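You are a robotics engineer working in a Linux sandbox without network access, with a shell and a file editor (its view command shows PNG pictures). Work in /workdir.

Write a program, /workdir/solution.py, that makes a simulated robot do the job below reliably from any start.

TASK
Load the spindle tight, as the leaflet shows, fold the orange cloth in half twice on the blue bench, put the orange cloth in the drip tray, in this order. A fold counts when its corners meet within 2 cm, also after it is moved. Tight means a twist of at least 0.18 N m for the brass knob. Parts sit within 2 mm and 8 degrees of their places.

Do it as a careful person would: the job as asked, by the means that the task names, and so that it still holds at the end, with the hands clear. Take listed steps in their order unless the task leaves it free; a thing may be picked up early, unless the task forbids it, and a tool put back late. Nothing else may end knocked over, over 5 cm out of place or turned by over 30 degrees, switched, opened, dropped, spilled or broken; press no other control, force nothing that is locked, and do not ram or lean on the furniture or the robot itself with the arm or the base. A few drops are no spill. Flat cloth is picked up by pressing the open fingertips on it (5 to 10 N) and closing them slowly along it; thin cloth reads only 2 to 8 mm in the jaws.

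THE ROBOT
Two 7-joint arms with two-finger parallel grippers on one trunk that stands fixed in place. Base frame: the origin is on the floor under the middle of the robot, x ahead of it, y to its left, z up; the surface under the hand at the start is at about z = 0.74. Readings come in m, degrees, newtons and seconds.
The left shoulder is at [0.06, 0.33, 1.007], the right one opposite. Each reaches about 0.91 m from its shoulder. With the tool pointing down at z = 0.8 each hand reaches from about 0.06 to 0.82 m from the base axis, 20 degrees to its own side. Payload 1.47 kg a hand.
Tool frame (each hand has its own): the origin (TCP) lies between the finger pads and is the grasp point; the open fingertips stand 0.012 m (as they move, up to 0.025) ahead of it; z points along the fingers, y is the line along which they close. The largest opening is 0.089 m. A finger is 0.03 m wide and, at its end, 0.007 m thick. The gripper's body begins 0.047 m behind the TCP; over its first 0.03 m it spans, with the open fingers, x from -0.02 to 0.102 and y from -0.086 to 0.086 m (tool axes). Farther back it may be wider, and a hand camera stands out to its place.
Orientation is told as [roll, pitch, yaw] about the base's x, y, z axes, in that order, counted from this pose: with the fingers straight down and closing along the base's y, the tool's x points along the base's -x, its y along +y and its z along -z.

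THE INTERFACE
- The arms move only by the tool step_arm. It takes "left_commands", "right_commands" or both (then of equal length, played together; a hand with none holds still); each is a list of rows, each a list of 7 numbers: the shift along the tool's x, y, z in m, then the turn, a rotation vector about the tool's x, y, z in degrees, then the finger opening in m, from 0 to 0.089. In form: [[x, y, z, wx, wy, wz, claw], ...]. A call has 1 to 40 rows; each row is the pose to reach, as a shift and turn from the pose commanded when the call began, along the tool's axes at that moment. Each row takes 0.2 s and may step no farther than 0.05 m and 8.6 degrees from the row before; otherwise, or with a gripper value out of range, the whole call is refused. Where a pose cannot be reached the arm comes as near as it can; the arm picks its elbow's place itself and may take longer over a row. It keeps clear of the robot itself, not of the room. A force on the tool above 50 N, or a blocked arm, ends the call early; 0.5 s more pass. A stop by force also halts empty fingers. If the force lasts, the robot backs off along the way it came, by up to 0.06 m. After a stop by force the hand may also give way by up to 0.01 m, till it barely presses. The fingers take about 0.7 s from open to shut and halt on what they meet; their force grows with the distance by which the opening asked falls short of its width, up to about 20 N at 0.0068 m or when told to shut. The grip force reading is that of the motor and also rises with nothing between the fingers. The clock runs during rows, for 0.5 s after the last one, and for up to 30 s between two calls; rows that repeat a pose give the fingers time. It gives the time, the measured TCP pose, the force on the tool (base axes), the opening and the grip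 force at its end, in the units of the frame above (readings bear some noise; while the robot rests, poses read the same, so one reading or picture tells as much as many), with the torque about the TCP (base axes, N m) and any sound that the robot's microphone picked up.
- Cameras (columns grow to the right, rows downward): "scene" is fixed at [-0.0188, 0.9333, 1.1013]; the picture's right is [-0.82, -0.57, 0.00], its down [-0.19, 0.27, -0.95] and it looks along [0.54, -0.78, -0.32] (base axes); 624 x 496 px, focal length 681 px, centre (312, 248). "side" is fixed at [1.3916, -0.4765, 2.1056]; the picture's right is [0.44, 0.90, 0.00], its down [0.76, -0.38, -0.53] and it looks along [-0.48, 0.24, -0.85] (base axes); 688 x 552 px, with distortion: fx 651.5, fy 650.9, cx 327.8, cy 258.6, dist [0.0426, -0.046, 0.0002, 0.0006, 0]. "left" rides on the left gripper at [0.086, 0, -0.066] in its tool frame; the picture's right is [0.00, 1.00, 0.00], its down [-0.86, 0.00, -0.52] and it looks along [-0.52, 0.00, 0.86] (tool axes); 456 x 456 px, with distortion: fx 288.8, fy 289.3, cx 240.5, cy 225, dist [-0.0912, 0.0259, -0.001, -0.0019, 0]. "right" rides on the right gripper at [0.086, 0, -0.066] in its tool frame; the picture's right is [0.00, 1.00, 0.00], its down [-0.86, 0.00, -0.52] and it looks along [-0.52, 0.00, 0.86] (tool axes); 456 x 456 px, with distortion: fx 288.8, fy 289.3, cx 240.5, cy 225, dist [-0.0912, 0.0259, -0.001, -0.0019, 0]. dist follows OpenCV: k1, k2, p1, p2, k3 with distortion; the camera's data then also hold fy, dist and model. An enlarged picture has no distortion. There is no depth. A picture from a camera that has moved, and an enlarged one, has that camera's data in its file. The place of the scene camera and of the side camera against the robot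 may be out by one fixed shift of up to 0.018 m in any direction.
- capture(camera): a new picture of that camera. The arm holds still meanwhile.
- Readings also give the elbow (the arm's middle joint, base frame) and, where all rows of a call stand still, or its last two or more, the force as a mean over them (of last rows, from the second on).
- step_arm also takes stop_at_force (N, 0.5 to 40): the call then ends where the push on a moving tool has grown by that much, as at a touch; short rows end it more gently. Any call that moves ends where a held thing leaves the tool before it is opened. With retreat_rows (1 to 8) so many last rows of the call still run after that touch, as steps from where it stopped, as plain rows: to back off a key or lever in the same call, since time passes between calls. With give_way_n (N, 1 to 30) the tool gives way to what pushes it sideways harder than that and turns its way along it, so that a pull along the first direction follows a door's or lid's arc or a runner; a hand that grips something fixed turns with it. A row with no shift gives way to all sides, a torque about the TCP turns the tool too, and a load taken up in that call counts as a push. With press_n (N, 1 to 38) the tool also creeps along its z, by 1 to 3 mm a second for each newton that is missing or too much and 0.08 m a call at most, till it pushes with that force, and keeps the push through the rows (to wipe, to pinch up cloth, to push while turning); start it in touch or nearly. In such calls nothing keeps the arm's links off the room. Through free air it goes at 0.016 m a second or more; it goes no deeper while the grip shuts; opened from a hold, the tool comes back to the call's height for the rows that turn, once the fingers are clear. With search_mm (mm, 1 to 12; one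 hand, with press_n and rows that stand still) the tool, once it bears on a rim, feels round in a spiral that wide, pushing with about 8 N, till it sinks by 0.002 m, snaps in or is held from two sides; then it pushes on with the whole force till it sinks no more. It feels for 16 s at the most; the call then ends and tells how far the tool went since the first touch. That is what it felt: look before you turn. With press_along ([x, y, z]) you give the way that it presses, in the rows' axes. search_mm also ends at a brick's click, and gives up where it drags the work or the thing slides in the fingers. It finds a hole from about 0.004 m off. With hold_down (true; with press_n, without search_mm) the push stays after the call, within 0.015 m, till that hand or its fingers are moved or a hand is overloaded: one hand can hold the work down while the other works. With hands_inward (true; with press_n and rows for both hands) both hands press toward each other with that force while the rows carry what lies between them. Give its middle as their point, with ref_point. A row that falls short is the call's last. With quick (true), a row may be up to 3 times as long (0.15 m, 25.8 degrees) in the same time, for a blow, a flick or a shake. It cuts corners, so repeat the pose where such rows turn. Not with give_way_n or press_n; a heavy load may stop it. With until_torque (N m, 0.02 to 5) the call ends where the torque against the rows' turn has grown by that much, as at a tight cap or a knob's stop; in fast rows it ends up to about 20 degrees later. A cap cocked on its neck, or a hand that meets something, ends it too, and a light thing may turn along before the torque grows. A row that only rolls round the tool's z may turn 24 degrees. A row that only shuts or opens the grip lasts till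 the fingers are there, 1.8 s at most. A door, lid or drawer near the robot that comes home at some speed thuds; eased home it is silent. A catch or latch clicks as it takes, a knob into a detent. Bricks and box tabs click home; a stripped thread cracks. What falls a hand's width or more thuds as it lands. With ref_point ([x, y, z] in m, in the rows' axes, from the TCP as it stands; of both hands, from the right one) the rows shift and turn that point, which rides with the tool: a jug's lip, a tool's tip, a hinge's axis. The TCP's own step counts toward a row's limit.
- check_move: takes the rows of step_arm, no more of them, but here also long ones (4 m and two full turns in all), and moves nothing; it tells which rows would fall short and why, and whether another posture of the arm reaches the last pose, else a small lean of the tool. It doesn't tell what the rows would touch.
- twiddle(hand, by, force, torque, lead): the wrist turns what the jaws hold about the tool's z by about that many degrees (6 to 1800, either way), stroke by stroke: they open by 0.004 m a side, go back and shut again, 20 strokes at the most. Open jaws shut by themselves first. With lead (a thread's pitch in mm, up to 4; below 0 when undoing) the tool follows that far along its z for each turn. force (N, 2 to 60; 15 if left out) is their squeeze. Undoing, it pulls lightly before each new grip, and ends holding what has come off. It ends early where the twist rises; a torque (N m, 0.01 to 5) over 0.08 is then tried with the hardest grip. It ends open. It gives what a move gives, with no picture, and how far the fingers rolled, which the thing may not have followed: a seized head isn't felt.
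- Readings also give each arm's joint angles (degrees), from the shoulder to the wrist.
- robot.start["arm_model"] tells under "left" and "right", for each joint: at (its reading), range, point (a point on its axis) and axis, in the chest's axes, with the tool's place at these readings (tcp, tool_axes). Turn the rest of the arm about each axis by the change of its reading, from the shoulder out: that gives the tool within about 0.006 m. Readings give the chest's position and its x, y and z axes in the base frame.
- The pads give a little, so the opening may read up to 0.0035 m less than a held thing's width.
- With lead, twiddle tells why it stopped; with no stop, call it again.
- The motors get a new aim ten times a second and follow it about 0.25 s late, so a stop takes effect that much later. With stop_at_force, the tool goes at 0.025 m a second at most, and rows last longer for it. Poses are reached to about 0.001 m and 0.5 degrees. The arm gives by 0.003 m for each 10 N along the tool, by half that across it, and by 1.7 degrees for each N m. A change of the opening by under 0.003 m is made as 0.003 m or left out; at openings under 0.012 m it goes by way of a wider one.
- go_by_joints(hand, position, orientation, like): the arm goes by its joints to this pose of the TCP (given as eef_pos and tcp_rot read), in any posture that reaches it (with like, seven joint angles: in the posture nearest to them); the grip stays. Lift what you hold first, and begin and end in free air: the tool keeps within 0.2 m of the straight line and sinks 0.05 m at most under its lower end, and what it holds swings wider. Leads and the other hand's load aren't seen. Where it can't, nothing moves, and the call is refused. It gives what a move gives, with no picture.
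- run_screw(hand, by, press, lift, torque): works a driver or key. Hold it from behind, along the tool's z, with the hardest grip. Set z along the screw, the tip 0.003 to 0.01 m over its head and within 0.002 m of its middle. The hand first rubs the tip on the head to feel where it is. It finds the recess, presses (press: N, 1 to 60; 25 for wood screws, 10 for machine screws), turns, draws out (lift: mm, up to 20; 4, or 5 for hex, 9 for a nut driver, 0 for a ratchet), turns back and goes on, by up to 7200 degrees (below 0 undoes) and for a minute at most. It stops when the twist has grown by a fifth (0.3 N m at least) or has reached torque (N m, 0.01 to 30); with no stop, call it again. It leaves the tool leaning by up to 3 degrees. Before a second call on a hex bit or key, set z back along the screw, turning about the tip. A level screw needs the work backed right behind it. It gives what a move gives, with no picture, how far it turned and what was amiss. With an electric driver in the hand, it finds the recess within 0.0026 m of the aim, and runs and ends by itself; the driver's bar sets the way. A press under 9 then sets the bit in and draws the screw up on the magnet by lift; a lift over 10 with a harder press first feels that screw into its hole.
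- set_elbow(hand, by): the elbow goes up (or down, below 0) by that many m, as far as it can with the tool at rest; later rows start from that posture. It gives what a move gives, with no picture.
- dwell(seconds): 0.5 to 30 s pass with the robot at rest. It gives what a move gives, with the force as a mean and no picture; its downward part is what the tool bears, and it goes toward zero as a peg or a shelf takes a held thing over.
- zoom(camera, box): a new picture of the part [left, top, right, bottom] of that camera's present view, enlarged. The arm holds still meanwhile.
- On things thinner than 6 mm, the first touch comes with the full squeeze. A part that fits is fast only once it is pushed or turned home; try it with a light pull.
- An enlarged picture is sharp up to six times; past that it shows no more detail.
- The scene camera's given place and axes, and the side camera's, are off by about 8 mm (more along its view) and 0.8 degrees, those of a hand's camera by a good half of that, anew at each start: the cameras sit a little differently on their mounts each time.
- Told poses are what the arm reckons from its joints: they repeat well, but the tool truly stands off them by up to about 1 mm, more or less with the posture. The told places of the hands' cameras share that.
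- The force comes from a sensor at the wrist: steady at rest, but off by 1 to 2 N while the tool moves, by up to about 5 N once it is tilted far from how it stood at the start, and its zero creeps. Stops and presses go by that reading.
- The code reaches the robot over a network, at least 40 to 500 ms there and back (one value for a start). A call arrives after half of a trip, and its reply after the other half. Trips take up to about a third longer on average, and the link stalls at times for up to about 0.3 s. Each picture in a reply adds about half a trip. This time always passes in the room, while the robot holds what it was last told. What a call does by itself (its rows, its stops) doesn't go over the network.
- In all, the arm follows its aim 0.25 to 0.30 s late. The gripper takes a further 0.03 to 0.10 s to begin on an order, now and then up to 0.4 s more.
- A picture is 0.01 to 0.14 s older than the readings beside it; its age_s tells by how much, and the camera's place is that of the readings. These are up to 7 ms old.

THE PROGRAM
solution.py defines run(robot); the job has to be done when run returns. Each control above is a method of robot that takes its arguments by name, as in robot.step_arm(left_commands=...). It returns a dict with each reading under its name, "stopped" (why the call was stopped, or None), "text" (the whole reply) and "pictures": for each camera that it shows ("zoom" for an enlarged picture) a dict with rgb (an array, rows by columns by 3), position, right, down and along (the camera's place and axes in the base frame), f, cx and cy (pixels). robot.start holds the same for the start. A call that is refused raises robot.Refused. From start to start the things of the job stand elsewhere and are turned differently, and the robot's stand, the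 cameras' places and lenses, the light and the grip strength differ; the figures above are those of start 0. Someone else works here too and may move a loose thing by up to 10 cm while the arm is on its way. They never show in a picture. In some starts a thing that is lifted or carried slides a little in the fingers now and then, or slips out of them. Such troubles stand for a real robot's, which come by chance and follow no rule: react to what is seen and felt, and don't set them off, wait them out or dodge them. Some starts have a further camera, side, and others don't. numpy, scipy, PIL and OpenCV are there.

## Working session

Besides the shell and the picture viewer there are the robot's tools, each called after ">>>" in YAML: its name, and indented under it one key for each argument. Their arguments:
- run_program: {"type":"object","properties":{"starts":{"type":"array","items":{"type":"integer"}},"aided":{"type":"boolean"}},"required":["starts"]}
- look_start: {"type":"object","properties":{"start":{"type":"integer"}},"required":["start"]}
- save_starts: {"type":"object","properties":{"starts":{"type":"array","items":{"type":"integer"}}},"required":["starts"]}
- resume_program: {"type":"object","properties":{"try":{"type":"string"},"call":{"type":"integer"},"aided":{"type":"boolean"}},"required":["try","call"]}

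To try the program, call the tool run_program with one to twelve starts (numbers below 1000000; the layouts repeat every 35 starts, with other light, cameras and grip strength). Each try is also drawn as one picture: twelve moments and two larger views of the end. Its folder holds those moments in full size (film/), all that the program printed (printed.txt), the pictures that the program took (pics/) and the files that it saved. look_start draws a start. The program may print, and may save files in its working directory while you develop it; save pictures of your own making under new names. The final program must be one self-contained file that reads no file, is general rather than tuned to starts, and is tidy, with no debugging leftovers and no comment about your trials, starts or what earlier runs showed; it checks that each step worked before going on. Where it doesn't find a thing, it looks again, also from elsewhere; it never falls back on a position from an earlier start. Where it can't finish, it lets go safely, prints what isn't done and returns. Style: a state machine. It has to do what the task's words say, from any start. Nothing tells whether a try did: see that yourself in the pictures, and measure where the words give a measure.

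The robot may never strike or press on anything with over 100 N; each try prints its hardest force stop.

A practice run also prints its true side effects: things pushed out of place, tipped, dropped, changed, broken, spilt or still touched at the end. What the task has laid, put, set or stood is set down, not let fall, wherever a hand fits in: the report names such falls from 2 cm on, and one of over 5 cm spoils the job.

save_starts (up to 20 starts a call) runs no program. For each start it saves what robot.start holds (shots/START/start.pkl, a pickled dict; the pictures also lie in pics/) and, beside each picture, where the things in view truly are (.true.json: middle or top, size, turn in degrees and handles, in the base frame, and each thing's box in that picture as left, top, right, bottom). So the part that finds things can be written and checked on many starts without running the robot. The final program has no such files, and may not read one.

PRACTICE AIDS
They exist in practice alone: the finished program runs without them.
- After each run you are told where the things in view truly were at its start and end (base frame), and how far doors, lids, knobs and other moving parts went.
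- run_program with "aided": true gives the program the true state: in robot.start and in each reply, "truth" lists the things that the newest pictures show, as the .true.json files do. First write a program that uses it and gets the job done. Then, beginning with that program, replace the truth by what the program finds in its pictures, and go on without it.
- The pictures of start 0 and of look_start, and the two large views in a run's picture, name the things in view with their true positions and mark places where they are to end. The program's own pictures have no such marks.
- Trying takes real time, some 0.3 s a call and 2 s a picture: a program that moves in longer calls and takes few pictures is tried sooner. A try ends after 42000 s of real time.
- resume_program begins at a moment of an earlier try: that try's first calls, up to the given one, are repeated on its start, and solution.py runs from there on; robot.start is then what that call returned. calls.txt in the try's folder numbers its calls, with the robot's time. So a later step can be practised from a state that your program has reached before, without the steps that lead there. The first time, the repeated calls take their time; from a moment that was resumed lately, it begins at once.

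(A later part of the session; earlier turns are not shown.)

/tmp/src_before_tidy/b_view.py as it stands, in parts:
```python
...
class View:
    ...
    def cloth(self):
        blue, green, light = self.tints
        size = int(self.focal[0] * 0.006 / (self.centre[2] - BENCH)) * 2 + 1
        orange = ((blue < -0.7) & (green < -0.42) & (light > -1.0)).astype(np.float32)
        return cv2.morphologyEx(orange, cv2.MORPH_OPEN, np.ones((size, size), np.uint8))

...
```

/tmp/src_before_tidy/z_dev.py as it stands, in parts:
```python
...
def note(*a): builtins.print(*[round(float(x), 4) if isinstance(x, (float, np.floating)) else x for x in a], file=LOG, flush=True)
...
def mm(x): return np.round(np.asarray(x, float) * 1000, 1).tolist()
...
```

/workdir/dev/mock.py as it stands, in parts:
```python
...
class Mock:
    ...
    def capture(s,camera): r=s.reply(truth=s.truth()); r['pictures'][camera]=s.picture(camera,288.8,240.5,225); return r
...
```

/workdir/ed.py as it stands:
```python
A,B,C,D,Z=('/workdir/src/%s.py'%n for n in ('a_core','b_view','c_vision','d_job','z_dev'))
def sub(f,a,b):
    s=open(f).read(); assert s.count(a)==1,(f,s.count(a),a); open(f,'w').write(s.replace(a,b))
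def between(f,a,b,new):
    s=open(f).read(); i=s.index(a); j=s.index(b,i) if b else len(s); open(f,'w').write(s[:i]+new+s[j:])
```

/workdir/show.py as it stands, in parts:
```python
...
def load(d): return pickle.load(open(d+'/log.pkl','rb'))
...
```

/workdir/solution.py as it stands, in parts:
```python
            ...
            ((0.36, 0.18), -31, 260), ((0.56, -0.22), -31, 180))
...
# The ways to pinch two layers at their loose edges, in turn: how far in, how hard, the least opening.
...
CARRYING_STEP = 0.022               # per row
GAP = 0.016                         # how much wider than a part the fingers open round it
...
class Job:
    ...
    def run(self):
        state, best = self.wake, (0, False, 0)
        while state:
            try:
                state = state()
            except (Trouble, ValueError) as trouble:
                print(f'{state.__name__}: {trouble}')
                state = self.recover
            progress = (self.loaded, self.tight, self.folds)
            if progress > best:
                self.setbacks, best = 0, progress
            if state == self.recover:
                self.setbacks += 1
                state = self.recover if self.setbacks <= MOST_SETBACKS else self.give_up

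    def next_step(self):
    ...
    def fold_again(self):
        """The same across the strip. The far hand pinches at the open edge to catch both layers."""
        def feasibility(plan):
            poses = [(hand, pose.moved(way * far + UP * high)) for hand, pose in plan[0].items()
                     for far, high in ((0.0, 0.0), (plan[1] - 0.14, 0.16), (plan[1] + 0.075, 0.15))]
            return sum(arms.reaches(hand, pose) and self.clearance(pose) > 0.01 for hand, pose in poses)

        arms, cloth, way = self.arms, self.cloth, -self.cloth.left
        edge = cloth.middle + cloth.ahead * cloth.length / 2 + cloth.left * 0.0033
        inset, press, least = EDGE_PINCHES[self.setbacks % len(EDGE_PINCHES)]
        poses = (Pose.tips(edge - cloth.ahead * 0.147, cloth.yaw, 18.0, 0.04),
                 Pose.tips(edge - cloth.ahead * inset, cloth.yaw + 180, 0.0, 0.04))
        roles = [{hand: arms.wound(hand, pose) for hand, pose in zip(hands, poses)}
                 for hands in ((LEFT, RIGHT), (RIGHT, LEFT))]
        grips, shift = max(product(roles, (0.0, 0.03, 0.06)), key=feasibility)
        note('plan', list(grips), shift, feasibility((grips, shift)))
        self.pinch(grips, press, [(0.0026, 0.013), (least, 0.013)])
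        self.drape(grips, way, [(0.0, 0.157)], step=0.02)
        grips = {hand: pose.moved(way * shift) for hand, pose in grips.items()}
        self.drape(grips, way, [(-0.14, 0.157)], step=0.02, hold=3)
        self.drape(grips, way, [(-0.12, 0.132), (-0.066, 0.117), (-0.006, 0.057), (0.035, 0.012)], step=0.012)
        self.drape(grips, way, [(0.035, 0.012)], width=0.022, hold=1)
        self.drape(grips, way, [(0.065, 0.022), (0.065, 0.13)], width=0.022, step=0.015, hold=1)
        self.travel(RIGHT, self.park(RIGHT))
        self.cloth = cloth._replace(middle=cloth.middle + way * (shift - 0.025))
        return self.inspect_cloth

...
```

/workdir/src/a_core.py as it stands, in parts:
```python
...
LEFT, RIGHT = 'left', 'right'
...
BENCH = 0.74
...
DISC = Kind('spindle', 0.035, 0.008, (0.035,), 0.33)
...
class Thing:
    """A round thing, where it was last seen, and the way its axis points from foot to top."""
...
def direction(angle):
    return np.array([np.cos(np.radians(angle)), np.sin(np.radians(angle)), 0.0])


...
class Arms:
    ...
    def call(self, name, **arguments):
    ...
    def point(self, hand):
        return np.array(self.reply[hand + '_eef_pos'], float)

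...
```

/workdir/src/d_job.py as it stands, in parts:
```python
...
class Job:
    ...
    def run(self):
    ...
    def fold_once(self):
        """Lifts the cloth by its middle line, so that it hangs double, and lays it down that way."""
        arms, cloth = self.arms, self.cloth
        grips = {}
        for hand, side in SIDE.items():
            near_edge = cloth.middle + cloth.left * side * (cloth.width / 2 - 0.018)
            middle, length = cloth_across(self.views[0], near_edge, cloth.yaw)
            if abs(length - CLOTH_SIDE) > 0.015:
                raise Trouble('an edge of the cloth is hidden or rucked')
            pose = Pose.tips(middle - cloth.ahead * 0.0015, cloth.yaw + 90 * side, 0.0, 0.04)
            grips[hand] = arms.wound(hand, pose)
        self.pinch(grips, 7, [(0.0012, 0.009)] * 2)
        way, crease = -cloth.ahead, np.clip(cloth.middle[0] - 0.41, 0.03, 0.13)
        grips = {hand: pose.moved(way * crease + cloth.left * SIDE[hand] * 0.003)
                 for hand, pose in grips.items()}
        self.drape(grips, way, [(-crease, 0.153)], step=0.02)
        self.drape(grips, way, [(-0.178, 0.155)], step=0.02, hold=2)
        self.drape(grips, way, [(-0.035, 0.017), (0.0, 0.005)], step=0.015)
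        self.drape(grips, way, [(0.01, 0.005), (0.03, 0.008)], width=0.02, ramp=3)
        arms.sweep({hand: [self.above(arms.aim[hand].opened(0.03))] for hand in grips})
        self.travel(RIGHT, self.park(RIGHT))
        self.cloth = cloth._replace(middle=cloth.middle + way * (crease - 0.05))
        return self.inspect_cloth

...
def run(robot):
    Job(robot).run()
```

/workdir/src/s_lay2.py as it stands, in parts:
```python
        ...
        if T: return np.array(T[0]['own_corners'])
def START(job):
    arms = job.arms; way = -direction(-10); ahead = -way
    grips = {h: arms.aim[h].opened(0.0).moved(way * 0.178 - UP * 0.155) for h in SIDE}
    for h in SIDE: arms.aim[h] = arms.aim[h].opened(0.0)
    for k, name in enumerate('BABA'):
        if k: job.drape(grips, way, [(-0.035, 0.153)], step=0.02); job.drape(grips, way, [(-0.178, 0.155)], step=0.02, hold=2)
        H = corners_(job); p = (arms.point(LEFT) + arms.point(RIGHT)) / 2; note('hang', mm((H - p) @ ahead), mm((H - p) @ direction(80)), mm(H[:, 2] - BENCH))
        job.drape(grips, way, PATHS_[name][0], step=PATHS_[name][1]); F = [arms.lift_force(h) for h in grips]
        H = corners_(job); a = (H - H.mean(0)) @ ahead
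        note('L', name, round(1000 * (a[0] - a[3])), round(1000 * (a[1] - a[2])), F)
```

```bash
cd /workdir && grep '^L' runs/086_start114/dbg.txt; python3 - <<'E'
import pickle,cv2,numpy as np
P=pickle.load(open('/workdir/runs/086_start114/log.pkl','rb'))
ims=[cv2.imdecode(P[k]['png'],1)[...,::-1] for k in (0,1)]
out=[]
for im in ims:
    b,g,r=[im[...,i].astype(int) for i in range(3)]; m=((r>b*1.8)&(r>g*1.3)&(r>120)).astype(np.uint8); n,l,s,c=cv2.connectedComponentsWithStats(m); k=1+s[1:,4].argmax(); x,y=c[k].astype(int)
    im=cv2.copyMakeBorder(im,100,100,100,100,0)[y:y+200,x:x+200]; out.append(cv2.resize(im,None,fx=2.2,fy=2.2,interpolation=cv2.INTER_CUBIC))
cv2.imwrite('/workdir/v.png',np.hstack(out))
E
```

```text
L B -7 -4 [1.6, 0.9]
L A -5 -4 [1.6, 0.5]
L B -4 -3 [1.3, 0.8]
L A -6 -4 [1.5, 0.5]
```

View /workdir/v.png

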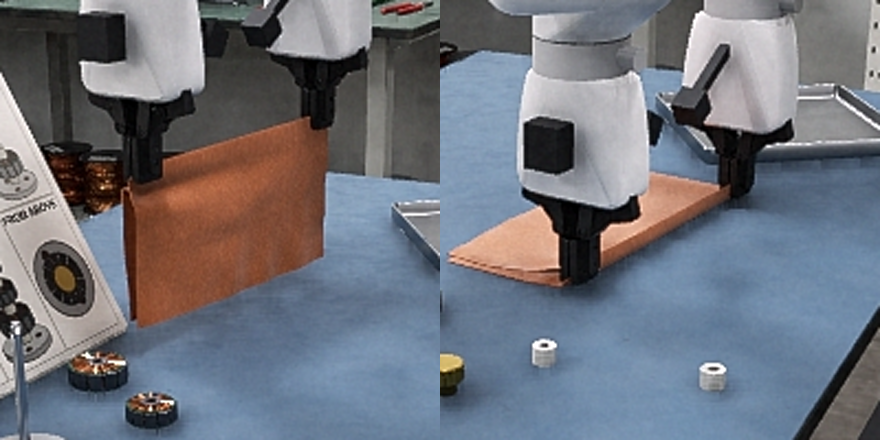

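```bash
cd /workdir && python3 - <<'E'
from ed import *
sub(D,'cloth.left * side * (cloth.width / 2 - 0.018)\n','cloth.left * side * (cloth.width / 2 - 0.014)\n')
sub(D,'''        self.drape(grips, way, [(-0.035, 0.017), (0.0, 0.005)], step=0.015)
''','''        self.drape(grips, way, [(-0.158, 0.132), (-0.104, 0.117), (-0.044, 0.057), (0.0, 0.005)], step=0.012)
''')
open('src/s_res3.py','w').write('''def START(job):
    arms = job.arms
    arms.robot.start['pictures'] = dict(arms.robot.capture(camera=LEFT)['pictures'], **arms.robot.capture(camera=RIGHT)['pictures'])
    job.tight = job.calibrated = True; job.loaded = 7; job.eyes.fix[LEFT] = np.array([-0.002, 0.0046, 0.004, *np.radians([0, -0.56, -0.49])]); job.spindle = Thing(DISC, [0.57, 0.218])
    drape = job.drape
    def d(grips, way, st, **o):
        drape(grips, way, st, **o)
        if st == [(-0.178, 0.155)]:
            H = np.array([t for t in arms.call('capture', camera='scene')['truth'] if t['name'] == 'orange cloth'][0]['own_corners']); p = (arms.point(LEFT) + arms.point(RIGHT)) / 2
            note('hang', mm((H - p) @ direction(80)), mm(H[:, 2] - BENCH))
    job.drape = d; globals()['MOST_SETBACKS'] = 3
    job.wake = job.inspect_cloth; job.run()
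''')
E
grep -n "def cloth_across" -A16 src/c_vision.py; ./bld a_core b_view c_vision d_job z_dev s_res3
```

```text
252:def cloth_across(view, point, yaw):
253-    """The middle and the length of the cloth along the line through a point."""
254-    step = 0.001
255-    points = grid(at(point, BENCH + 0.002), 0.18, step, yaw)[:, 170:191]
256-    cover = view.sample(view.cloth, points)
257-    return at(np.tensordot(cover, points) / max(cover.sum(), 1.0), BENCH), cover.mean(1).sum() * step
258-
259-
260-def cloth_has_moved(before, now, margin, arch):
261-    """Whether the cloth's edges differ by over `margin` between two views; it may stand `arch` high."""
262-    step = 0.003
263-    points = grid(at(now.centre, BENCH + 0.002), 0.21, step)
264-    block = np.ones((2 * round(margin / step) + 1,) * 2, np.uint8)
265-    changed = sum((cv2.erode(before.sample(was, points), block)
266-                   * now.sample(has, points) * now.sample(has, points + UP * arch)).sum()
267-                  for was, has in ((before.bench, now.cloth), (before.cloth, now.bench)))
268-    note('changed cm2', changed * step ** 2 * 1e4) if changed > 10 else None
```

>>> resume_program:
  try: "083_start114"
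  call: 47
  aided: true

```text
start 114: the program ran to its end; ended at 220 s after 61 calls; force stops 0; side effects: none; picture: runs/087_start114/film.png
truly, at the start (base frame, m): dipping spindle middle [0.57, 0.218, 0.795], turned 51.0 degrees; white spacer middle [0.45, 0.308, 0.747], turned -107.0 degrees; large stator middle [0.606, 0.063, 0.75], turned 178.0 degrees; white spacer middle [0.272, 0.135, 0.747], turned 5.0 degrees; medium stator middle [0.525, 0.111, 0.748], turned -61.0 degrees; white spacer middle [0.394, 0.151, 0.747], turned -33.0 degrees; small stator middle [0.293, 0.409, 0.747], turned -172.0 degrees; brass knob middle [0.436, 0.223, 0.751], turned -91.0 degrees; orange cloth middle [0.445, -0.127, 0.741], its own corners [[0.322, 0.04, 0.741], [0.275, -0.245, 0.741], [0.568, -0.294, 0.741], [0.612, -0.014, 0.741]], 100% lying open; blue bench top [0.55, -0.1, 0.74], turned -90.0 degrees; drip tray top [0.415, -0.487, 0.744], turned -55.0 degrees; leaflet middle [0.756, 0.149, 0.873], turned -93.0 degrees; drip tray middle [0.415, -0.487, 0.75], turned -55.0 degrees
truly, at the end (base frame, m): dipping spindle middle [0.57, 0.218, 0.795], turned 51.0 degrees; white spacer middle [0.45, 0.308, 0.747], turned -107.0 degrees; large stator middle [0.606, 0.063, 0.75], turned 178.0 degrees; white spacer middle [0.272, 0.135, 0.747], turned 5.0 degrees; medium stator middle [0.525, 0.111, 0.748], turned -61.0 degrees; white spacer middle [0.394, 0.151, 0.747], turned -33.0 degrees; small stator middle [0.293, 0.409, 0.747], turned -172.0 degrees; brass knob middle [0.436, 0.223, 0.751], turned -91.0 degrees; orange cloth middle [0.425, -0.48, 0.748], its own corners [[0.452, -0.383, 0.748], [0.449, -0.385, 0.747],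 [0.456, -0.391, 0.745], [0.451, -0.388, 0.75]], 26% lying open; blue bench top [0.55, -0.1, 0.74], turned -90.0 degrees; drip tray top [0.415, -0.487, 0.744], turned -55.0 degrees; drip tray middle [0.415, -0.487, 0.75], turned -55.0 degrees
```

```bash
cd /workdir && grep '^hang\|^cloth\|^pinch\|PRINT' runs/087_start114/dbg.txt | sed 's/, /,/g' | cut -c1-130
```

```text
cloth [ 0.445 -0.128] yaw -10 size [299.6,294.0] own [[-151,143],[-146,-146],[151,-142],[144,142]] near 289 far 415
pinch [0.0023,0.0023]
hang [147.9,-145.1,-145.7,141.5] [20.0,19.0,19.0,22.0]
cloth [ 0.462 -0.132] yaw -10 size [149.9,299.0] own [[69,151],[70,-147],[73,-146],[70,145]] near 6 far 298
pinch [0.0044,0.0057]
cloth [ 0.465 -0.106] yaw -9 size [150.3,153.0] own [[75,73],[68,71],[72,60],[73,70]] near 10 far 13
pinch [0.0057]
cloth [ 0.426 -0.479] yaw 30 size [148.8,149.8] own [[71,70],[67,70],[70,61],[67,66]] near 8 far 9
PRINT The spindle is loaded tight and the folded cloth lies in the drip tray.
```

```bash
cd /workdir && python3 - <<'E'
from ed import *
sub(D,'''MOST_SETBACKS = 24                  # in a row, with no progress between them
# The ways to pinch two layers at their loose edges, in turn: how far in, how hard, the least opening.
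EDGE_PINCHES = ((0.016, 13, 0.0038), (0.026, 15, 0.0035), (0.015, 18, 0.0036), (0.028, 15, 0.003))
''','''# The ways to pinch two layers at their loose edges, in turn: how far in, how hard, what openings count.
EDGE_PINCHES = ((0.016, 13, (0.0038, 0.008)), (0.026, 15, (0.0035, 0.008)),
                (0.015, 18, (0.0036, 0.008)), (0.022, 15, (0.003, 0.013)))
PART_SETBACKS, CLOTH_SETBACKS = 24, 10      # the most in a row, with no progress between them
''')
sub(D,'''                state = self.recover if self.setbacks <= MOST_SETBACKS else self.give_up
''','''                if self.setbacks > (CLOTH_SETBACKS if self.tight else PART_SETBACKS):
                    state = self.give_up
''')
sub(D,'''cloth.left * 0.0033
        inset, press, least = ''','''cloth.left * 0.004
        inset, press, limits = ''')
sub(D,'[(0.0026, 0.013), (least, 0.013)]','[(0.0026, 0.009), limits]')
E
./bld a_core b_view c_vision d_job z_dev && ./mall | sed 's/ 0p / /g' | cut -c1-900; echo; ./fin; python3 /tmp/unused.py; cp solution.py keep/final_v3.py; rm -rf keep/src_v3; cp -r src keep/src_v3
```

```text
0 l 0.0 6 OK;|1 l 0.0 6 OK;|2 l 0.0 6 OK;|3 l 0.0 6 OK;|4 l 0.0 6 OK;|5 l 0.0 6 OK;|6 l 0.0 6 OK;|7 l 0.0 6 OK;|8 l 0.0 6 OK;|9 l 0.0 6 OK;|10 l 0.0 6 OK;|11 l 0.0 6 OK;|12 l 0.0 6 OK;|13 l 0.0 6 OK;|14 l 0.0 6 OK;|15 l 0.0 6 OK;|16 l 0.0 6 OK;|17 l 0.0 6 OK;|18 l 0.0 6 OK;|19 l 0.0 6 OK;|20 l 0.0 6 OK;|21 l 0.0 6 OK;|22 l 0.0 6 OK;|23 l 0.0 6 OK;|24 l 0.0 6 OK;|25 1p l 0.0 6 OK;|26 l 0.0 6 OK;|27 l 0.0 6 OK;|28 1p l 0.0 6 OK;|29 l 0.0 6 OK;|30 l 0.0 6 OK;|31 l 0.0 6 OK;|32 l 0.0 6 OK;|33 l 0.0 6 OK;|34 l 0.0 6 OK;|

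215b7c3ec9dc9b19eef02e6610fcb0b0  solution.py
1482 solution.py
unused ['__init__', '_']
undefined set()
112
```

```bash
cd /workdir && md5sum solution.py keep/final_v3.py && wc -l solution.py
```

```text
215b7c3ec9dc9b19eef02e6610fcb0b0  solution.py
215b7c3ec9dc9b19eef02e6610fcb0b0  keep/final_v3.py
1482 solution.py
```

>>> run_program:
  starts: [352,355,358,361,364,367,370,373,376,379,382,413]

```text
start 352: the program ran to its end; ended at 630 s after 304 calls; force stops 0; side effects: none; picture: runs/088_start352/film.png
truly, at the start (base frame, m): dipping spindle middle [0.548, 0.15, 0.795], turned 102.0 degrees; white spacer middle [0.549, 0.277, 0.747], turned -178.0 degrees; large stator middle [0.662, 0.201, 0.75], turned -27.0 degrees; white spacer middle [0.702, 0.383, 0.747], turned 164.0 degrees; medium stator middle [0.458, 0.221, 0.748], turned -178.0 degrees; white spacer middle [0.545, 0.374, 0.747], turned 70.0 degrees; small stator middle [0.347, 0.154, 0.747], turned 149.0 degrees; brass knob middle [0.451, 0.156, 0.751], turned 81.0 degrees; orange cloth middle [0.573, -0.084, 0.741], its own corners [[0.421, 0.057, 0.741], [0.428, -0.232, 0.741], [0.725, -0.225, 0.741], [0.716, 0.059, 0.741]], 100% lying open; blue bench top [0.65, -0.05, 0.74], turned -90.0 degrees; drip tray top [0.621, -0.349, 0.744], turned -91.0 degrees
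truly, at the end (base frame, m): dipping spindle middle [0.551, 0.152, 0.795], turned 110.0 degrees; white spacer middle [0.551, 0.152, 0.755], turned -170.0 degrees; large stator middle [0.551, 0.152, 0.772], turned -21.0 degrees; white spacer middle [0.55, 0.152, 0.82], turned -168.0 degrees; medium stator middle [0.551, 0.152, 0.804], turned -180.0 degrees; white spacer middle [0.551, 0.152, 0.789], turned 70.0 degrees; small stator middle [0.55, 0.152, 0.834], turned 149.0 degrees; brass knob middle [0.551, 0.152, 0.853], turned -105.0 degrees; orange cloth middle [0.626, -0.35, 0.747], its own corners [[0.697, -0.279, 0.748], [0.695, -0.28, 0.746], [0.698, -0.289, 0.745], [0.694, -0.283, 0.75]], 26% lying open; blue bench top [0.65, -0.05, 0.74], turned -90.0 degrees; drip tray top [0.621, -0.349, 0.744], turned -91.0 degrees; drip tray middle [0.621, -0.349, 0.75], turned -91.0 degrees
thread: stopped in row 7 (left hand): the held thing left the tool; the commanded pose is now the measured one
The spindle is loaded tight and the folded cloth lies in the drip tray.

start 355: the program ran to its end; ended at 620 s after 315 calls; force stops 0; side effects: none; picture: runs/088_start355/film.png
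truly, at the start (base frame, m): dipping spindle middle [0.577, 0.259, 0.795], turned 7.0 degrees; white spacer middle [0.473, 0.278, 0.747], turned 150.0 degrees; large stator middle [0.429, 0.468, 0.75], turned 31.0 degrees; white spacer middle [0.363, 0.306, 0.747], turned -1.0 degrees; medium stator middle [0.432, 0.383, 0.748], turned 133.0 degrees; white spacer middle [0.358, 0.399, 0.747], turned -119.0 degrees; small stator middle [0.407, 0.241, 0.747], turned -174.0 degrees; brass knob middle [0.492, 0.223, 0.751], turned 26.0 degrees; orange cloth middle [0.503, 0.008, 0.741], its own corners [[0.334, 0.128, 0.741], [0.379, -0.157, 0.741], [0.673, -0.111, 0.741], [0.625, 0.168, 0.741]], 100% lying open; blue bench top [0.6, 0.05, 0.74], turned -90.0 degrees; drip tray top [0.492, -0.326, 0.744], turned -83.0 degrees; drip tray middle [0.492, -0.326, 0.75], turned -83.0 degrees; leaflet middle [0.758, 0.318, 0.873], turned -94.0 degrees
truly, at the end (base frame, m): dipping spindle middle [0.577, 0.261, 0.795], turned 7.0 degrees; white spacer middle [0.577, 0.262, 0.755], turned -109.0 degrees; large stator middle [0.577, 0.262, 0.772], turned 32.0 degrees; white spacer middle [0.577, 0.262, 0.789], turned 2.0 degrees; medium stator middle [0.578, 0.261, 0.804], turned 135.0 degrees; white spacer middle [0.577, 0.262, 0.82], turned -119.0 degrees; small stator middle [0.578, 0.262, 0.834], turned -178.0 degrees; brass knob middle [0.577, 0.261, 0.853], turned -168.0 degrees; orange cloth middle [0.49, -0.327, 0.748], its own corners [[0.553, -0.248, 0.748], [0.55, -0.251, 0.747], [0.553, -0.258, 0.745], [0.55, -0.252, 0.75]], 26% lying open; blue bench top [0.6, 0.05, 0.74], turned -90.0 degrees; drip tray top [0.492, -0.326, 0.744], turned -83.0 degrees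; drip tray middle [0.492, -0.326, 0.75], turned -83.0 degrees
calibrate: the large stator is not where it was
The spindle is loaded tight and the folded cloth lies in the drip tray.

start 358: the program ran to its end; ended at 931 s after 415 calls; force stops 0; side effects: none; picture: runs/088_start358/film.png
truly, at the start (base frame, m): dipping spindle middle [0.332, 0.375, 0.795], turned 40.0 degrees; white spacer middle [0.312, 0.056, 0.747], turned 179.0 degrees; large stator middle [0.479, 0.334, 0.75], turned 15.0 degrees; white spacer middle [0.423, 0.069, 0.747], turned -41.0 degrees; medium stator middle [0.641, 0.197, 0.748], turned -47.0 degrees; white spacer middle [0.544, 0.111, 0.747], turned -31.0 degrees; small stator middle [0.48, 0.135, 0.747], turned 135.0 degrees; brass knob middle [0.33, 0.218, 0.751], turned 125.0 degrees; orange cloth middle [0.509, -0.127, 0.741], its own corners [[0.345, 0.0, 0.741], [0.377, -0.287, 0.741], [0.673, -0.254, 0.741], [0.638, 0.028, 0.741]], 100% lying open; blue bench top [0.6, -0.1, 0.74], turned -90.0 degrees; drip tray top [0.459, -0.42, 0.744], turned -95.0 degrees; drip tray middle [0.459, -0.42, 0.75], turned -95.0 degrees
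truly, at the end (base frame, m): dipping spindle middle [0.335, 0.377, 0.795], turned 44.0 degrees; white spacer middle [0.335, 0.377, 0.789], turned -173.0 degrees; large stator middle [0.336, 0.377, 0.772], turned -133.0 degrees; white spacer middle [0.336, 0.377, 0.755], turned -37.0 degrees; medium stator middle [0.336, 0.377, 0.804], turned 61.0 degrees; white spacer middle [0.336, 0.377, 0.82], turned -19.0 degrees; small stator middle [0.336, 0.377, 0.834], turned 136.0 degrees; brass knob middle [0.335, 0.377, 0.853], turned 174.0 degrees; orange cloth middle [0.462, -0.42, 0.748], its own corners [[0.542, -0.357, 0.748], [0.538, -0.358, 0.747], [0.54, -0.366, 0.745], [0.538, -0.361, 0.75]], 26% lying open; blue bench top [0.6, -0.1, 0.74], turned -90.0 degrees; drip tray top [0.459, -0.42, 0.744], turned -95.0 degrees; drip tray middle [0.459, -0.42, 0.75], turned -95.0 degrees
lift_off: stopped in row 6 (left hand): the held thing left the tool; the commanded pose is now the measured one
lift_off: stopped in row 5 (left hand): the held thing left the tool; the commanded pose is now the measured one
lift_off: stopped in row 7 (left hand): the held thing left the tool; the commanded pose is now the measured one
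hold_base: stopped in row 18 (left hand): the held thing left the tool; the commanded pose is now the measured one
put_down: the knob has left the fingers
The spindle is loaded tight and the folded cloth lies in the drip tray.

start 361: the program ran to its end; ended at 650 s after 304 calls; force stops 0; side effects: none; picture: runs/088_start361/film.png
truly, at the start (base frame, m): dipping spindle middle [0.517, 0.212, 0.795], turned 124.0 degrees; white spacer middle [0.46, 0.307, 0.747], turned 82.0 degrees; large stator middle [0.31, 0.28, 0.75], turned 117.0 degrees; white spacer middle [0.359, 0.399, 0.747], turned 94.0 degrees; medium stator middle [0.395, 0.331, 0.748], turned -55.0 degrees; white spacer middle [0.454, 0.438, 0.747], turned -81.0 degrees; small stator middle [0.605, 0.322, 0.747], turned 100.0 degrees; brass knob middle [0.516, 0.327, 0.751], turned 42.0 degrees; orange cloth middle [0.496, -0.024, 0.741], its own corners [[0.36, 0.133, 0.741], [0.336, -0.155, 0.741], [0.632, -0.18, 0.741], [0.653, 0.103, 0.741]], 100% lying open; blue bench top [0.6, 0.0, 0.74], turned -90.0 degrees; drip tray top [0.557, -0.386, 0.744], turned -60.0 degrees; drip tray middle [0.557, -0.386, 0.75], turned -60.0 degrees; leaflet middle [0.768, 0.267, 0.873], turned -89.0 degrees
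truly, at the end (base frame, m): dipping spindle middle [0.523, 0.213, 0.795], turned 124.0 degrees; white spacer middle [0.523, 0.214, 0.755], turned 68.0 degrees; large stator middle [0.524, 0.213, 0.772], turned -149.0 degrees; white spacer middle [0.523, 0.213, 0.82], turned 94.0 degrees; medium stator middle [0.524, 0.213, 0.804], turned -57.0 degrees; white spacer middle [0.523, 0.213, 0.789], turned -83.0 degrees; small stator middle [0.523, 0.213, 0.834], turned 101.0 degrees; brass knob middle [0.523, 0.213, 0.853], turned -169.0 degrees; orange cloth middle [0.558, -0.392, 0.748], its own corners [[0.584, -0.295, 0.748], [0.58, -0.296, 0.747], [0.585, -0.301, 0.745], [0.582, -0.298, 0.75]], 27% lying open; blue bench top [0.6, 0.0, 0.74], turned -90.0 degrees; drip tray top [0.557, -0.386, 0.744], turned -60.0 degrees; drip tray middle [0.557, -0.386, 0.75], turned -60.0 degrees
thread: stopped in row 6 (left hand): the held thing left the tool; the commanded pose is now the measured one
The spindle is loaded tight and the folded cloth lies in the drip tray.

start 364: the program ran to its end; ended at 646 s after 311 calls; force stops 0; side effects: none; picture: runs/088_start364/film.png
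truly, at the start (base frame, m): dipping spindle middle [0.687, 0.16, 0.795], turned 4.0 degrees; white spacer middle [0.595, 0.435, 0.747], turned 8.0 degrees; large stator middle [0.479, 0.262, 0.75], turned 66.0 degrees; white spacer middle [0.413, 0.431, 0.747], turned 104.0 degrees; medium stator middle [0.531, 0.487, 0.748], turned -76.0 degrees; white spacer middle [0.415, 0.18, 0.747], turned -119.0 degrees; small stator middle [0.515, 0.144, 0.747], turned -37.0 degrees; brass knob middle [0.6, 0.196, 0.751], turned 2.0 degrees; orange cloth middle [0.545, -0.091, 0.741], its own corners [[0.395, 0.052, 0.741], [0.398, -0.237, 0.741], [0.695, -0.234, 0.741], [0.69, 0.049, 0.741]], 100% lying open; blue bench top [0.65, -0.05, 0.74], turned -90.0 degrees; drip tray top [0.53, -0.412, 0.744], turned -91.0 degrees; drip tray middle [0.53, -0.412, 0.75], turned -91.0 degrees
truly, at the end (base frame, m): dipping spindle middle [0.689, 0.165, 0.795], turned 5.0 degrees; white spacer middle [0.69, 0.165, 0.789], turned 8.0 degrees; large stator middle [0.689, 0.165, 0.772], turned 60.0 degrees; white spacer middle [0.689, 0.164, 0.82], turned 105.0 degrees; medium stator middle [0.69, 0.164, 0.804], turned -75.0 degrees; white spacer middle [0.689, 0.165, 0.755], turned -55.0 degrees; small stator middle [0.689, 0.164, 0.834], turned -36.0 degrees; brass knob middle [0.689, 0.165, 0.853], turned -112.0 degrees; orange cloth middle [0.531, -0.421, 0.747], its own corners [[0.602, -0.35, 0.748], [0.598, -0.35, 0.746], [0.602, -0.358, 0.745], [0.599, -0.354, 0.75]], 27% lying open; blue bench top [0.65, -0.05, 0.74], turned -90.0 degrees; drip tray top [0.53, -0.412, 0.744], turned -91.0 degrees; drip tray middle [0.53, -0.412, 0.75], turned -91.0 degrees
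thread: the spacer has left the fingers
The spindle is loaded tight and the folded cloth lies in the drip tray.

start 367: the program ran to its end; ended at 649 s after 278 calls; force stops 0; side effects: none; picture: runs/088_start367/film.png
truly, at the start (base frame, m): dipping spindle middle [0.519, 0.294, 0.795], turned -88.0 degrees; white spacer middle [0.462, 0.075, 0.747], turned -61.0 degrees; large stator middle [0.433, 0.187, 0.75], turned 111.0 degrees; white spacer middle [0.454, 0.12, 0.747], turned -148.0 degrees; medium stator middle [0.579, 0.168, 0.748], turned 136.0 degrees; white spacer middle [0.569, 0.079, 0.747], turned 19.0 degrees; small stator middle [0.368, 0.433, 0.747], turned -110.0 degrees; brass knob middle [0.64, 0.362, 0.751], turned 78.0 degrees; orange cloth middle [0.551, -0.1, 0.741], its own corners [[0.393, 0.035, 0.741], [0.412, -0.254, 0.741], [0.709, -0.234, 0.741], [0.688, 0.049, 0.741]], 100% lying open; blue bench top [0.65, -0.1, 0.74], turned -90.0 degrees; drip tray top [0.479, -0.386, 0.744], turned -85.0 degrees; drip tray middle [0.479, -0.386, 0.75], turned -85.0 degrees
truly, at the end (base frame, m): dipping spindle middle [0.522, 0.299, 0.795], turned -84.0 degrees; white spacer middle [0.522, 0.299, 0.82], turned -61.0 degrees; large stator middle [0.522, 0.299, 0.772], turned 99.0 degrees; white spacer middle [0.522, 0.299, 0.755], turned -153.0 degrees; medium stator middle [0.522, 0.299, 0.804], turned 134.0 degrees; white spacer middle [0.522, 0.299, 0.789], turned 9.0 degrees; small stator middle [0.522, 0.299, 0.834], turned -112.0 degrees; brass knob middle [0.522, 0.299, 0.853], turned 1.0 degrees; orange cloth middle [0.484, -0.389, 0.748], its own corners [[0.551, -0.313, 0.748], [0.546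, -0.314, 0.746], [0.549, -0.32, 0.745], [0.548, -0.317, 0.75]], 26% lying open; blue bench top [0.65, -0.1, 0.74], turned -90.0 degrees; drip tray top [0.479, -0.386, 0.744], turned -85.0 degrees; drip tray middle [0.479, -0.386, 0.75], turned -85.0 degrees
The spindle is loaded tight and the folded cloth lies in the drip tray.

start 370: the program ran to its end; ended at 730 s after 356 calls; force stops 0; side effects: none; picture: runs/088_start370/film.png
truly, at the start (base frame, m): dipping spindle middle [0.682, 0.153, 0.795], turned -80.0 degrees; white spacer middle [0.337, 0.172, 0.747], turned -120.0 degrees; large stator middle [0.591, 0.235, 0.75], turned 23.0 degrees; white spacer middle [0.541, 0.46, 0.747], turned 130.0 degrees; medium stator middle [0.485, 0.159, 0.748], turned -96.0 degrees; white spacer middle [0.401, 0.308, 0.747], turned 27.0 degrees; small stator middle [0.488, 0.284, 0.747], turned 22.0 degrees; brass knob middle [0.416, 0.426, 0.751], turned -52.0 degrees; orange cloth middle [0.504, -0.062, 0.741], its own corners [[0.331, 0.053, 0.741], [0.385, -0.231, 0.741], [0.677, -0.176, 0.741], [0.622, 0.102, 0.741]], 100% lying open; blue bench top [0.65, -0.05, 0.74], turned -90.0 degrees; drip tray top [0.613, -0.353, 0.744], turned -77.0 degrees; drip tray middle [0.613, -0.353, 0.75], turned -77.0 degrees
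truly, at the end (base frame, m): dipping spindle middle [0.691, 0.156, 0.795], turned -79.0 degrees; white spacer middle [0.692, 0.156, 0.82], turned -114.0 degrees; large stator middle [0.691, 0.156, 0.772], turned 25.0 degrees; white spacer middle [0.691, 0.156, 0.789], turned 129.0 degrees; medium stator middle [0.691, 0.156, 0.804], turned -95.0 degrees; white spacer middle [0.691, 0.156, 0.755], turned 108.0 degrees; small stator middle [0.692, 0.156, 0.834], turned 34.0 degrees; brass knob middle [0.691, 0.156, 0.853], turned -99.0 degrees; orange cloth middle [0.612, -0.347, 0.748], its own corners [[0.662, -0.257, 0.748], [0.653, -0.259, 0.746], [0.657, -0.266, 0.745], [0.672, -0.27, 0.75]], 28% lying open; blue bench top [0.65, -0.05, 0.74], turned -90.0 degrees; drip tray top [0.613, -0.353, 0.744], turned -77.0 degrees; drip tray middle [0.613, -0.353, 0.75], turned -77.0 degrees
fold_again: the fingers did not catch all the layers of the cloth
fold_again: the fingers did not catch all the layers of the cloth
fold_again: the fingers did not catch all the layers of the cloth
The spindle is loaded tight and the folded cloth lies in the drip tray.

start 373: the program ran to its end; ended at 658 s after 314 calls; force stops 0; side effects: none; picture: runs/088_start373/film.png
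truly, at the start (base frame, m): dipping spindle middle [0.645, 0.112, 0.795], turned 99.0 degrees; white spacer middle [0.386, 0.349, 0.747], turned 74.0 degrees; large stator middle [0.577, 0.354, 0.75], turned 148.0 degrees; white spacer middle [0.498, 0.267, 0.747], turned 19.0 degrees; medium stator middle [0.423, 0.247, 0.748], turned -44.0 degrees; white spacer middle [0.669, 0.215, 0.747], turned -99.0 degrees; small stator middle [0.563, 0.24, 0.747], turned 79.0 degrees; brass knob middle [0.47, 0.158, 0.751], turned 51.0 degrees; orange cloth middle [0.584, -0.124, 0.741], its own corners [[0.427, 0.012, 0.741], [0.444, -0.277, 0.741], [0.741, -0.259, 0.741], [0.722, 0.024, 0.741]], 100% lying open; blue bench top [0.7, -0.1, 0.74], turned -90.0 degrees; drip tray top [0.632, -0.451, 0.744], turned -78.0 degrees; drip tray middle [0.632, -0.451, 0.75], turned -78.0 degrees
truly, at the end (base frame, m): dipping spindle middle [0.645, 0.112, 0.795], turned 99.0 degrees; white spacer middle [0.646, 0.112, 0.82], turned 73.0 degrees; large stator middle [0.646, 0.112, 0.772], turned 146.0 degrees; white spacer middle [0.645, 0.112, 0.789], turned 17.0 degrees; medium stator middle [0.645, 0.112, 0.804], turned -42.0 degrees; white spacer middle [0.645, 0.112, 0.755], turned 0.0 degrees; small stator middle [0.645, 0.112, 0.834], turned 77.0 degrees; brass knob middle [0.645, 0.112, 0.853], turned -143.0 degrees; orange cloth middle [0.638, -0.461, 0.747], its own corners [[0.695, -0.378, 0.748], [0.69, -0.379, 0.746], [0.696, -0.386, 0.745], [0.693, -0.382, 0.75]], 26% lying open; blue bench top [0.7, -0.1, 0.74], turned -90.0 degrees; drip tray top [0.632, -0.451, 0.744], turned -78.0 degrees; drip tray middle [0.632, -0.451, 0.75], turned -78.0 degrees
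thread: stopped in row 5 (left hand): the held thing left the tool; the commanded pose is now the measured one
The spindle is loaded tight and the folded cloth lies in the drip tray.

start 376: the program ran to its end; ended at 709 s after 290 calls; force stops 0; side effects: none; picture: runs/088_start376/film.png
truly, at the start (base frame, m): dipping spindle middle [0.593, 0.109, 0.795], turned -146.0 degrees; white spacer middle [0.559, 0.201, 0.747], turned 96.0 degrees; large stator middle [0.471, 0.25, 0.75], turned -134.0 degrees; white spacer middle [0.48, 0.145, 0.747], turned -62.0 degrees; medium stator middle [0.63, 0.276, 0.748], turned -77.0 degrees; white spacer middle [0.401, 0.242, 0.747], turned 39.0 degrees; small stator middle [0.402, 0.151, 0.747], turned 98.0 degrees; brass knob middle [0.351, 0.421, 0.751], turned -159.0 degrees; orange cloth middle [0.502, -0.145, 0.741], its own corners [[0.347, -0.007, 0.741], [0.36, -0.296, 0.741], [0.658, -0.282, 0.741], [0.641, 0.001, 0.741]], 100% lying open; blue bench top [0.6, -0.1, 0.74], turned -90.0 degrees; drip tray top [0.414, -0.419, 0.744], turned -97.0 degrees; leaflet middle [0.798, 0.203, 0.873], turned -84.0 degrees; drip tray middle [0.414, -0.419, 0.75], turned -97.0 degrees
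truly, at the end (base frame, m): dipping spindle middle [0.597, 0.11, 0.795], turned -144.0 degrees; white spacer middle [0.597, 0.11, 0.755], turned 96.0 degrees; large stator middle [0.597, 0.11, 0.772], turned -132.0 degrees; white spacer middle [0.597, 0.11, 0.789], turned -61.0 degrees; medium stator middle [0.597, 0.109, 0.804], turned -76.0 degrees; white spacer middle [0.597, 0.109, 0.82], turned 40.0 degrees; small stator middle [0.597, 0.109, 0.834], turned 100.0 degrees; brass knob middle [0.597, 0.11, 0.853], turned 154.0 degrees; orange cloth middle [0.414, -0.426, 0.747], its own corners [[0.492, -0.363, 0.748], [0.49, -0.364, 0.747], [0.492, -0.37, 0.745], [0.488, -0.365, 0.75]], 26% lying open; blue bench top [0.6, -0.1, 0.74], turned -90.0 degrees; drip tray top [0.414, -0.42, 0.744], turned -97.0 degrees; drip tray middle [0.414, -0.42, 0.75], turned -97.0 degrees
The spindle is loaded tight and the folded cloth lies in the drip tray.

start 379: the program ran to its end; ended at 634 s after 336 calls; force stops 0; side effects: none; picture: runs/088_start379/film.png
truly, at the start (base frame, m): dipping spindle middle [0.425, 0.301, 0.795], turned -131.0 degrees; white spacer middle [0.368, 0.214, 0.747], turned -71.0 degrees; large stator middle [0.633, 0.319, 0.75], turned 9.0 degrees; white spacer middle [0.33, 0.409, 0.747], turned 98.0 degrees; medium stator middle [0.537, 0.315, 0.748], turned 119.0 degrees; white spacer middle [0.431, 0.553, 0.747], turned -127.0 degrees; small stator middle [0.324, 0.322, 0.747], turned 92.0 degrees; brass knob middle [0.521, 0.22, 0.751], turned -66.0 degrees; orange cloth middle [0.511, -0.01, 0.741], its own corners [[0.336, 0.101, 0.741], [0.395, -0.182, 0.741], [0.687, -0.121, 0.741], [0.625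, 0.156, 0.741]], 100% lying open; blue bench top [0.6, 0.0, 0.74], turned -90.0 degrees; drip tray top [0.518, -0.343, 0.744], turned -53.0 degrees; drip tray middle [0.518, -0.343, 0.75], turned -53.0 degrees
truly, at the end (base frame, m): dipping spindle middle [0.428, 0.306, 0.795], turned -131.0 degrees; white spacer middle [0.429, 0.306, 0.755], turned -70.0 degrees; large stator middle [0.429, 0.307, 0.772], turned 9.0 degrees; white spacer middle [0.429, 0.306, 0.789], turned 99.0 degrees; medium stator middle [0.428, 0.306, 0.804], turned -16.0 degrees; white spacer middle [0.428, 0.306, 0.82], turned -124.0 degrees; small stator middle [0.429, 0.306, 0.834], turned 97.0 degrees; brass knob middle [0.428, 0.306, 0.853], turned -131.0 degrees; orange cloth middle [0.522, -0.349, 0.748], its own corners [[0.538, -0.25, 0.748], [0.536, -0.252, 0.747], [0.543, -0.255, 0.745], [0.537, -0.255, 0.75]], 27% lying open; blue bench top [0.6, 0.0, 0.74], turned -90.0 degrees; drip tray top [0.518, -0.343, 0.744], turned -53.0 degrees; drip tray middle [0.518, -0.343, 0.75], turned -53.0 degrees
lift_off: stopped in row 5 (left hand): the held thing left the tool; the commanded pose is now the measured one
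lift_off: stopped in row 5 (left hand): the held thing left the tool; the commanded pose is now the measured one
The spindle is loaded tight and the folded cloth lies in the drip tray.

start 382: the program ran to its end; ended at 603 s after 289 calls; force stops 0; side effects: none; picture: runs/088_start382/film.png
truly, at the start (base frame, m): dipping spindle middle [0.373, 0.216, 0.795], turned 7.0 degrees; white spacer middle [0.304, 0.118, 0.747], turned -155.0 degrees; large stator middle [0.526, 0.44, 0.75], turned -35.0 degrees; white spacer middle [0.288, 0.338, 0.747], turned 34.0 degrees; medium stator middle [0.284, 0.259, 0.748], turned -158.0 degrees; white spacer middle [0.568, 0.188, 0.747], turned -165.0 degrees; small stator middle [0.451, 0.44, 0.747], turned 159.0 degrees; brass knob middle [0.438, 0.366, 0.751], turned 122.0 degrees; orange cloth middle [0.464, -0.065, 0.741], its own corners [[0.33, 0.093, 0.741], [0.302, -0.194, 0.741], [0.598, -0.223, 0.741], [0.623, 0.06, 0.741]], 100% lying open; blue bench top [0.55, -0.05, 0.74], turned -90.0 degrees; drip tray top [0.406, -0.406, 0.744], turned -108.0 degrees; drip tray middle [0.406, -0.406, 0.75], turned -108.0 degrees; leaflet middle [0.75, 0.203, 0.873], turned -82.0 degrees
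truly, at the end (base frame, m): dipping spindle middle [0.378, 0.22, 0.795], turned 6.0 degrees; white spacer middle [0.379, 0.219, 0.755], turned -156.0 degrees; large stator middle [0.378, 0.219, 0.772], turned -34.0 degrees; white spacer middle [0.379, 0.219, 0.789], turned 32.0 degrees; medium stator middle [0.378, 0.22, 0.804], turned -157.0 degrees; white spacer middle [0.378, 0.22, 0.82], turned -160.0 degrees; small stator middle [0.379, 0.219, 0.834], turned 158.0 degrees; brass knob middle [0.378, 0.22, 0.853], turned 69.0 degrees; orange cloth middle [0.402, -0.408, 0.748], its own corners [[0.49, -0.359, 0.748], [0.485, -0.359, 0.746], [0.486, -0.367, 0.745], [0.487, -0.362, 0.75]], 27% lying open; blue bench top [0.55, -0.05, 0.74], turned -90.0 degrees; drip tray top [0.406, -0.406, 0.744], turned -108.0 degrees; drip tray middle [0.406, -0.406, 0.75], turned -108.0 degrees
The spindle is loaded tight and the folded cloth lies in the drip tray.

start 413: the program ran to its end; ended at 1196 s after 522 calls; force stops 0; side effects: none; picture: runs/088_start413/film.png
truly, at the start (base frame, m): dipping spindle middle [0.468, 0.16, 0.795], turned -137.0 degrees; white spacer middle [0.455, 0.373, 0.747], turned -92.0 degrees; large stator middle [0.364, 0.342, 0.75], turned -133.0 degrees; white spacer middle [0.392, 0.241, 0.747], turned 40.0 degrees; medium stator middle [0.563, 0.316, 0.748], turned -68.0 degrees; white spacer middle [0.253, 0.128, 0.747], turned 50.0 degrees; small stator middle [0.566, 0.452, 0.747], turned -155.0 degrees; brass knob middle [0.27, 0.24, 0.751], turned -23.0 degrees; orange cloth middle [0.426, -0.094, 0.741], its own corners [[0.264, 0.036, 0.741], [0.291, -0.252, 0.741], [0.588, -0.224, 0.741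], [0.558, 0.058, 0.741]], 100% lying open; blue bench top [0.55, -0.05, 0.74], turned -90.0 degrees; drip tray top [0.461, -0.418, 0.744], turned -124.0 degrees; leaflet middle [0.719, 0.276, 0.873], turned -87.0 degrees; drip tray middle [0.461, -0.418, 0.75], turned -124.0 degrees
truly, at the end (base frame, m): dipping spindle middle [0.47, 0.162, 0.795], turned -137.0 degrees; white spacer middle [0.47, 0.162, 0.789], turned -92.0 degrees; large stator middle [0.47, 0.162, 0.772], turned -132.0 degrees; white spacer middle [0.47, 0.162, 0.755], turned 39.0 degrees; medium stator middle [0.47, 0.162, 0.804], turned -69.0 degrees; white spacer middle [0.47, 0.162, 0.82], turned 50.0 degrees; small stator middle [0.47, 0.162, 0.834], turned -176.0 degrees; brass knob middle [0.47, 0.162, 0.853], turned -110.0 degrees; orange cloth middle [0.514, -0.091, 0.744], its own corners [[0.538, 0.057, 0.741], [0.578, -0.22, 0.741], [0.645, -0.163, 0.741], [0.535, 0.056, 0.743]], 50% lying open; blue bench top [0.55, -0.05, 0.74], turned -90.0 degrees; drip tray top [0.461, -0.418, 0.744], turned -124.0 degrees; drip tray middle [0.461, -0.418, 0.75], turned -124.0 degrees
fold_again: the fingers did not catch all the layers of the cloth
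fold_again: the fingers did not catch all the layers of the cloth
fold_again: the fingers did not catch all the layers of the cloth
fold_again: the fingers did not catch all the layers of the cloth
fold_again: the fingers did not catch all the layers of the cloth
fold_again: the fingers did not catch all the layers of the cloth
fold_again: the fingers did not catch all the layers of the cloth
fold_again: the fingers did not catch all the layers of the cloth
fold_again: the fingers did not catch all the layers of the cloth
fold_again: the fingers did not catch all the layers of the cloth
fold_again: the fingers did not catch all the layers of the cloth
Not done: the cloth is not folded twice; the cloth is not in the drip tray.
```

```bash
cd /workdir && md5sum solution.py && ls runs/088_start413 && ls runs/088_start413/pics | tail -50 && cat runs/088_start413/printed.txt | tail -20
```

```text
215b7c3ec9dc9b19eef02e6610fcb0b0  solution.py
calls.txt
film
film.png
pics
printed.txt
solution.py
371_right.json
371_right.png
388_left.json
388_left.png
392_left.json
392_left.png
395_right.json
395_right.png
411_left.json
411_left.png
416_left.json
416_left.png
419_right.json
419_right.png
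435_left.json
435_left.png
440_left.json
440_left.png
443_right.json
443_right.png
459_left.json
459_left.png
464_left.json
464_left.png
468_right.json
468_right.png
483_left.json
483_left.png
489_left.json
489_left.png
492_right.json
492_right.png
507_left.json
507_left.png
513_left.json
513_left.png
516_right.json
516_right.png
531_left.json
531_left.png
536_left.json
536_left.png
539_right.json
539_right.png
555_left.json
555_left.png
560_left.json
560_left.png
563_right.json
563_right.png
fold_again: the fingers did not catch all the layers of the cloth
fold_again: the fingers did not catch all the layers of the cloth
fold_again: the fingers did not catch all the layers of the cloth
fold_again: the fingers did not catch all the layers of the cloth
fold_again: the fingers did not catch all the layers of the cloth
fold_again: the fingers did not catch all the layers of the cloth
fold_again: the fingers did not catch all the layers of the cloth
fold_again: the fingers did not catch all the layers of the cloth
fold_again: the fingers did not catch all the layers of the cloth
fold_again: the fingers did not catch all the layers of the cloth
fold_again: the fingers did not catch all the layers of the cloth
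Not done: the cloth is not folded twice; the cloth is not in the drip tray.
```

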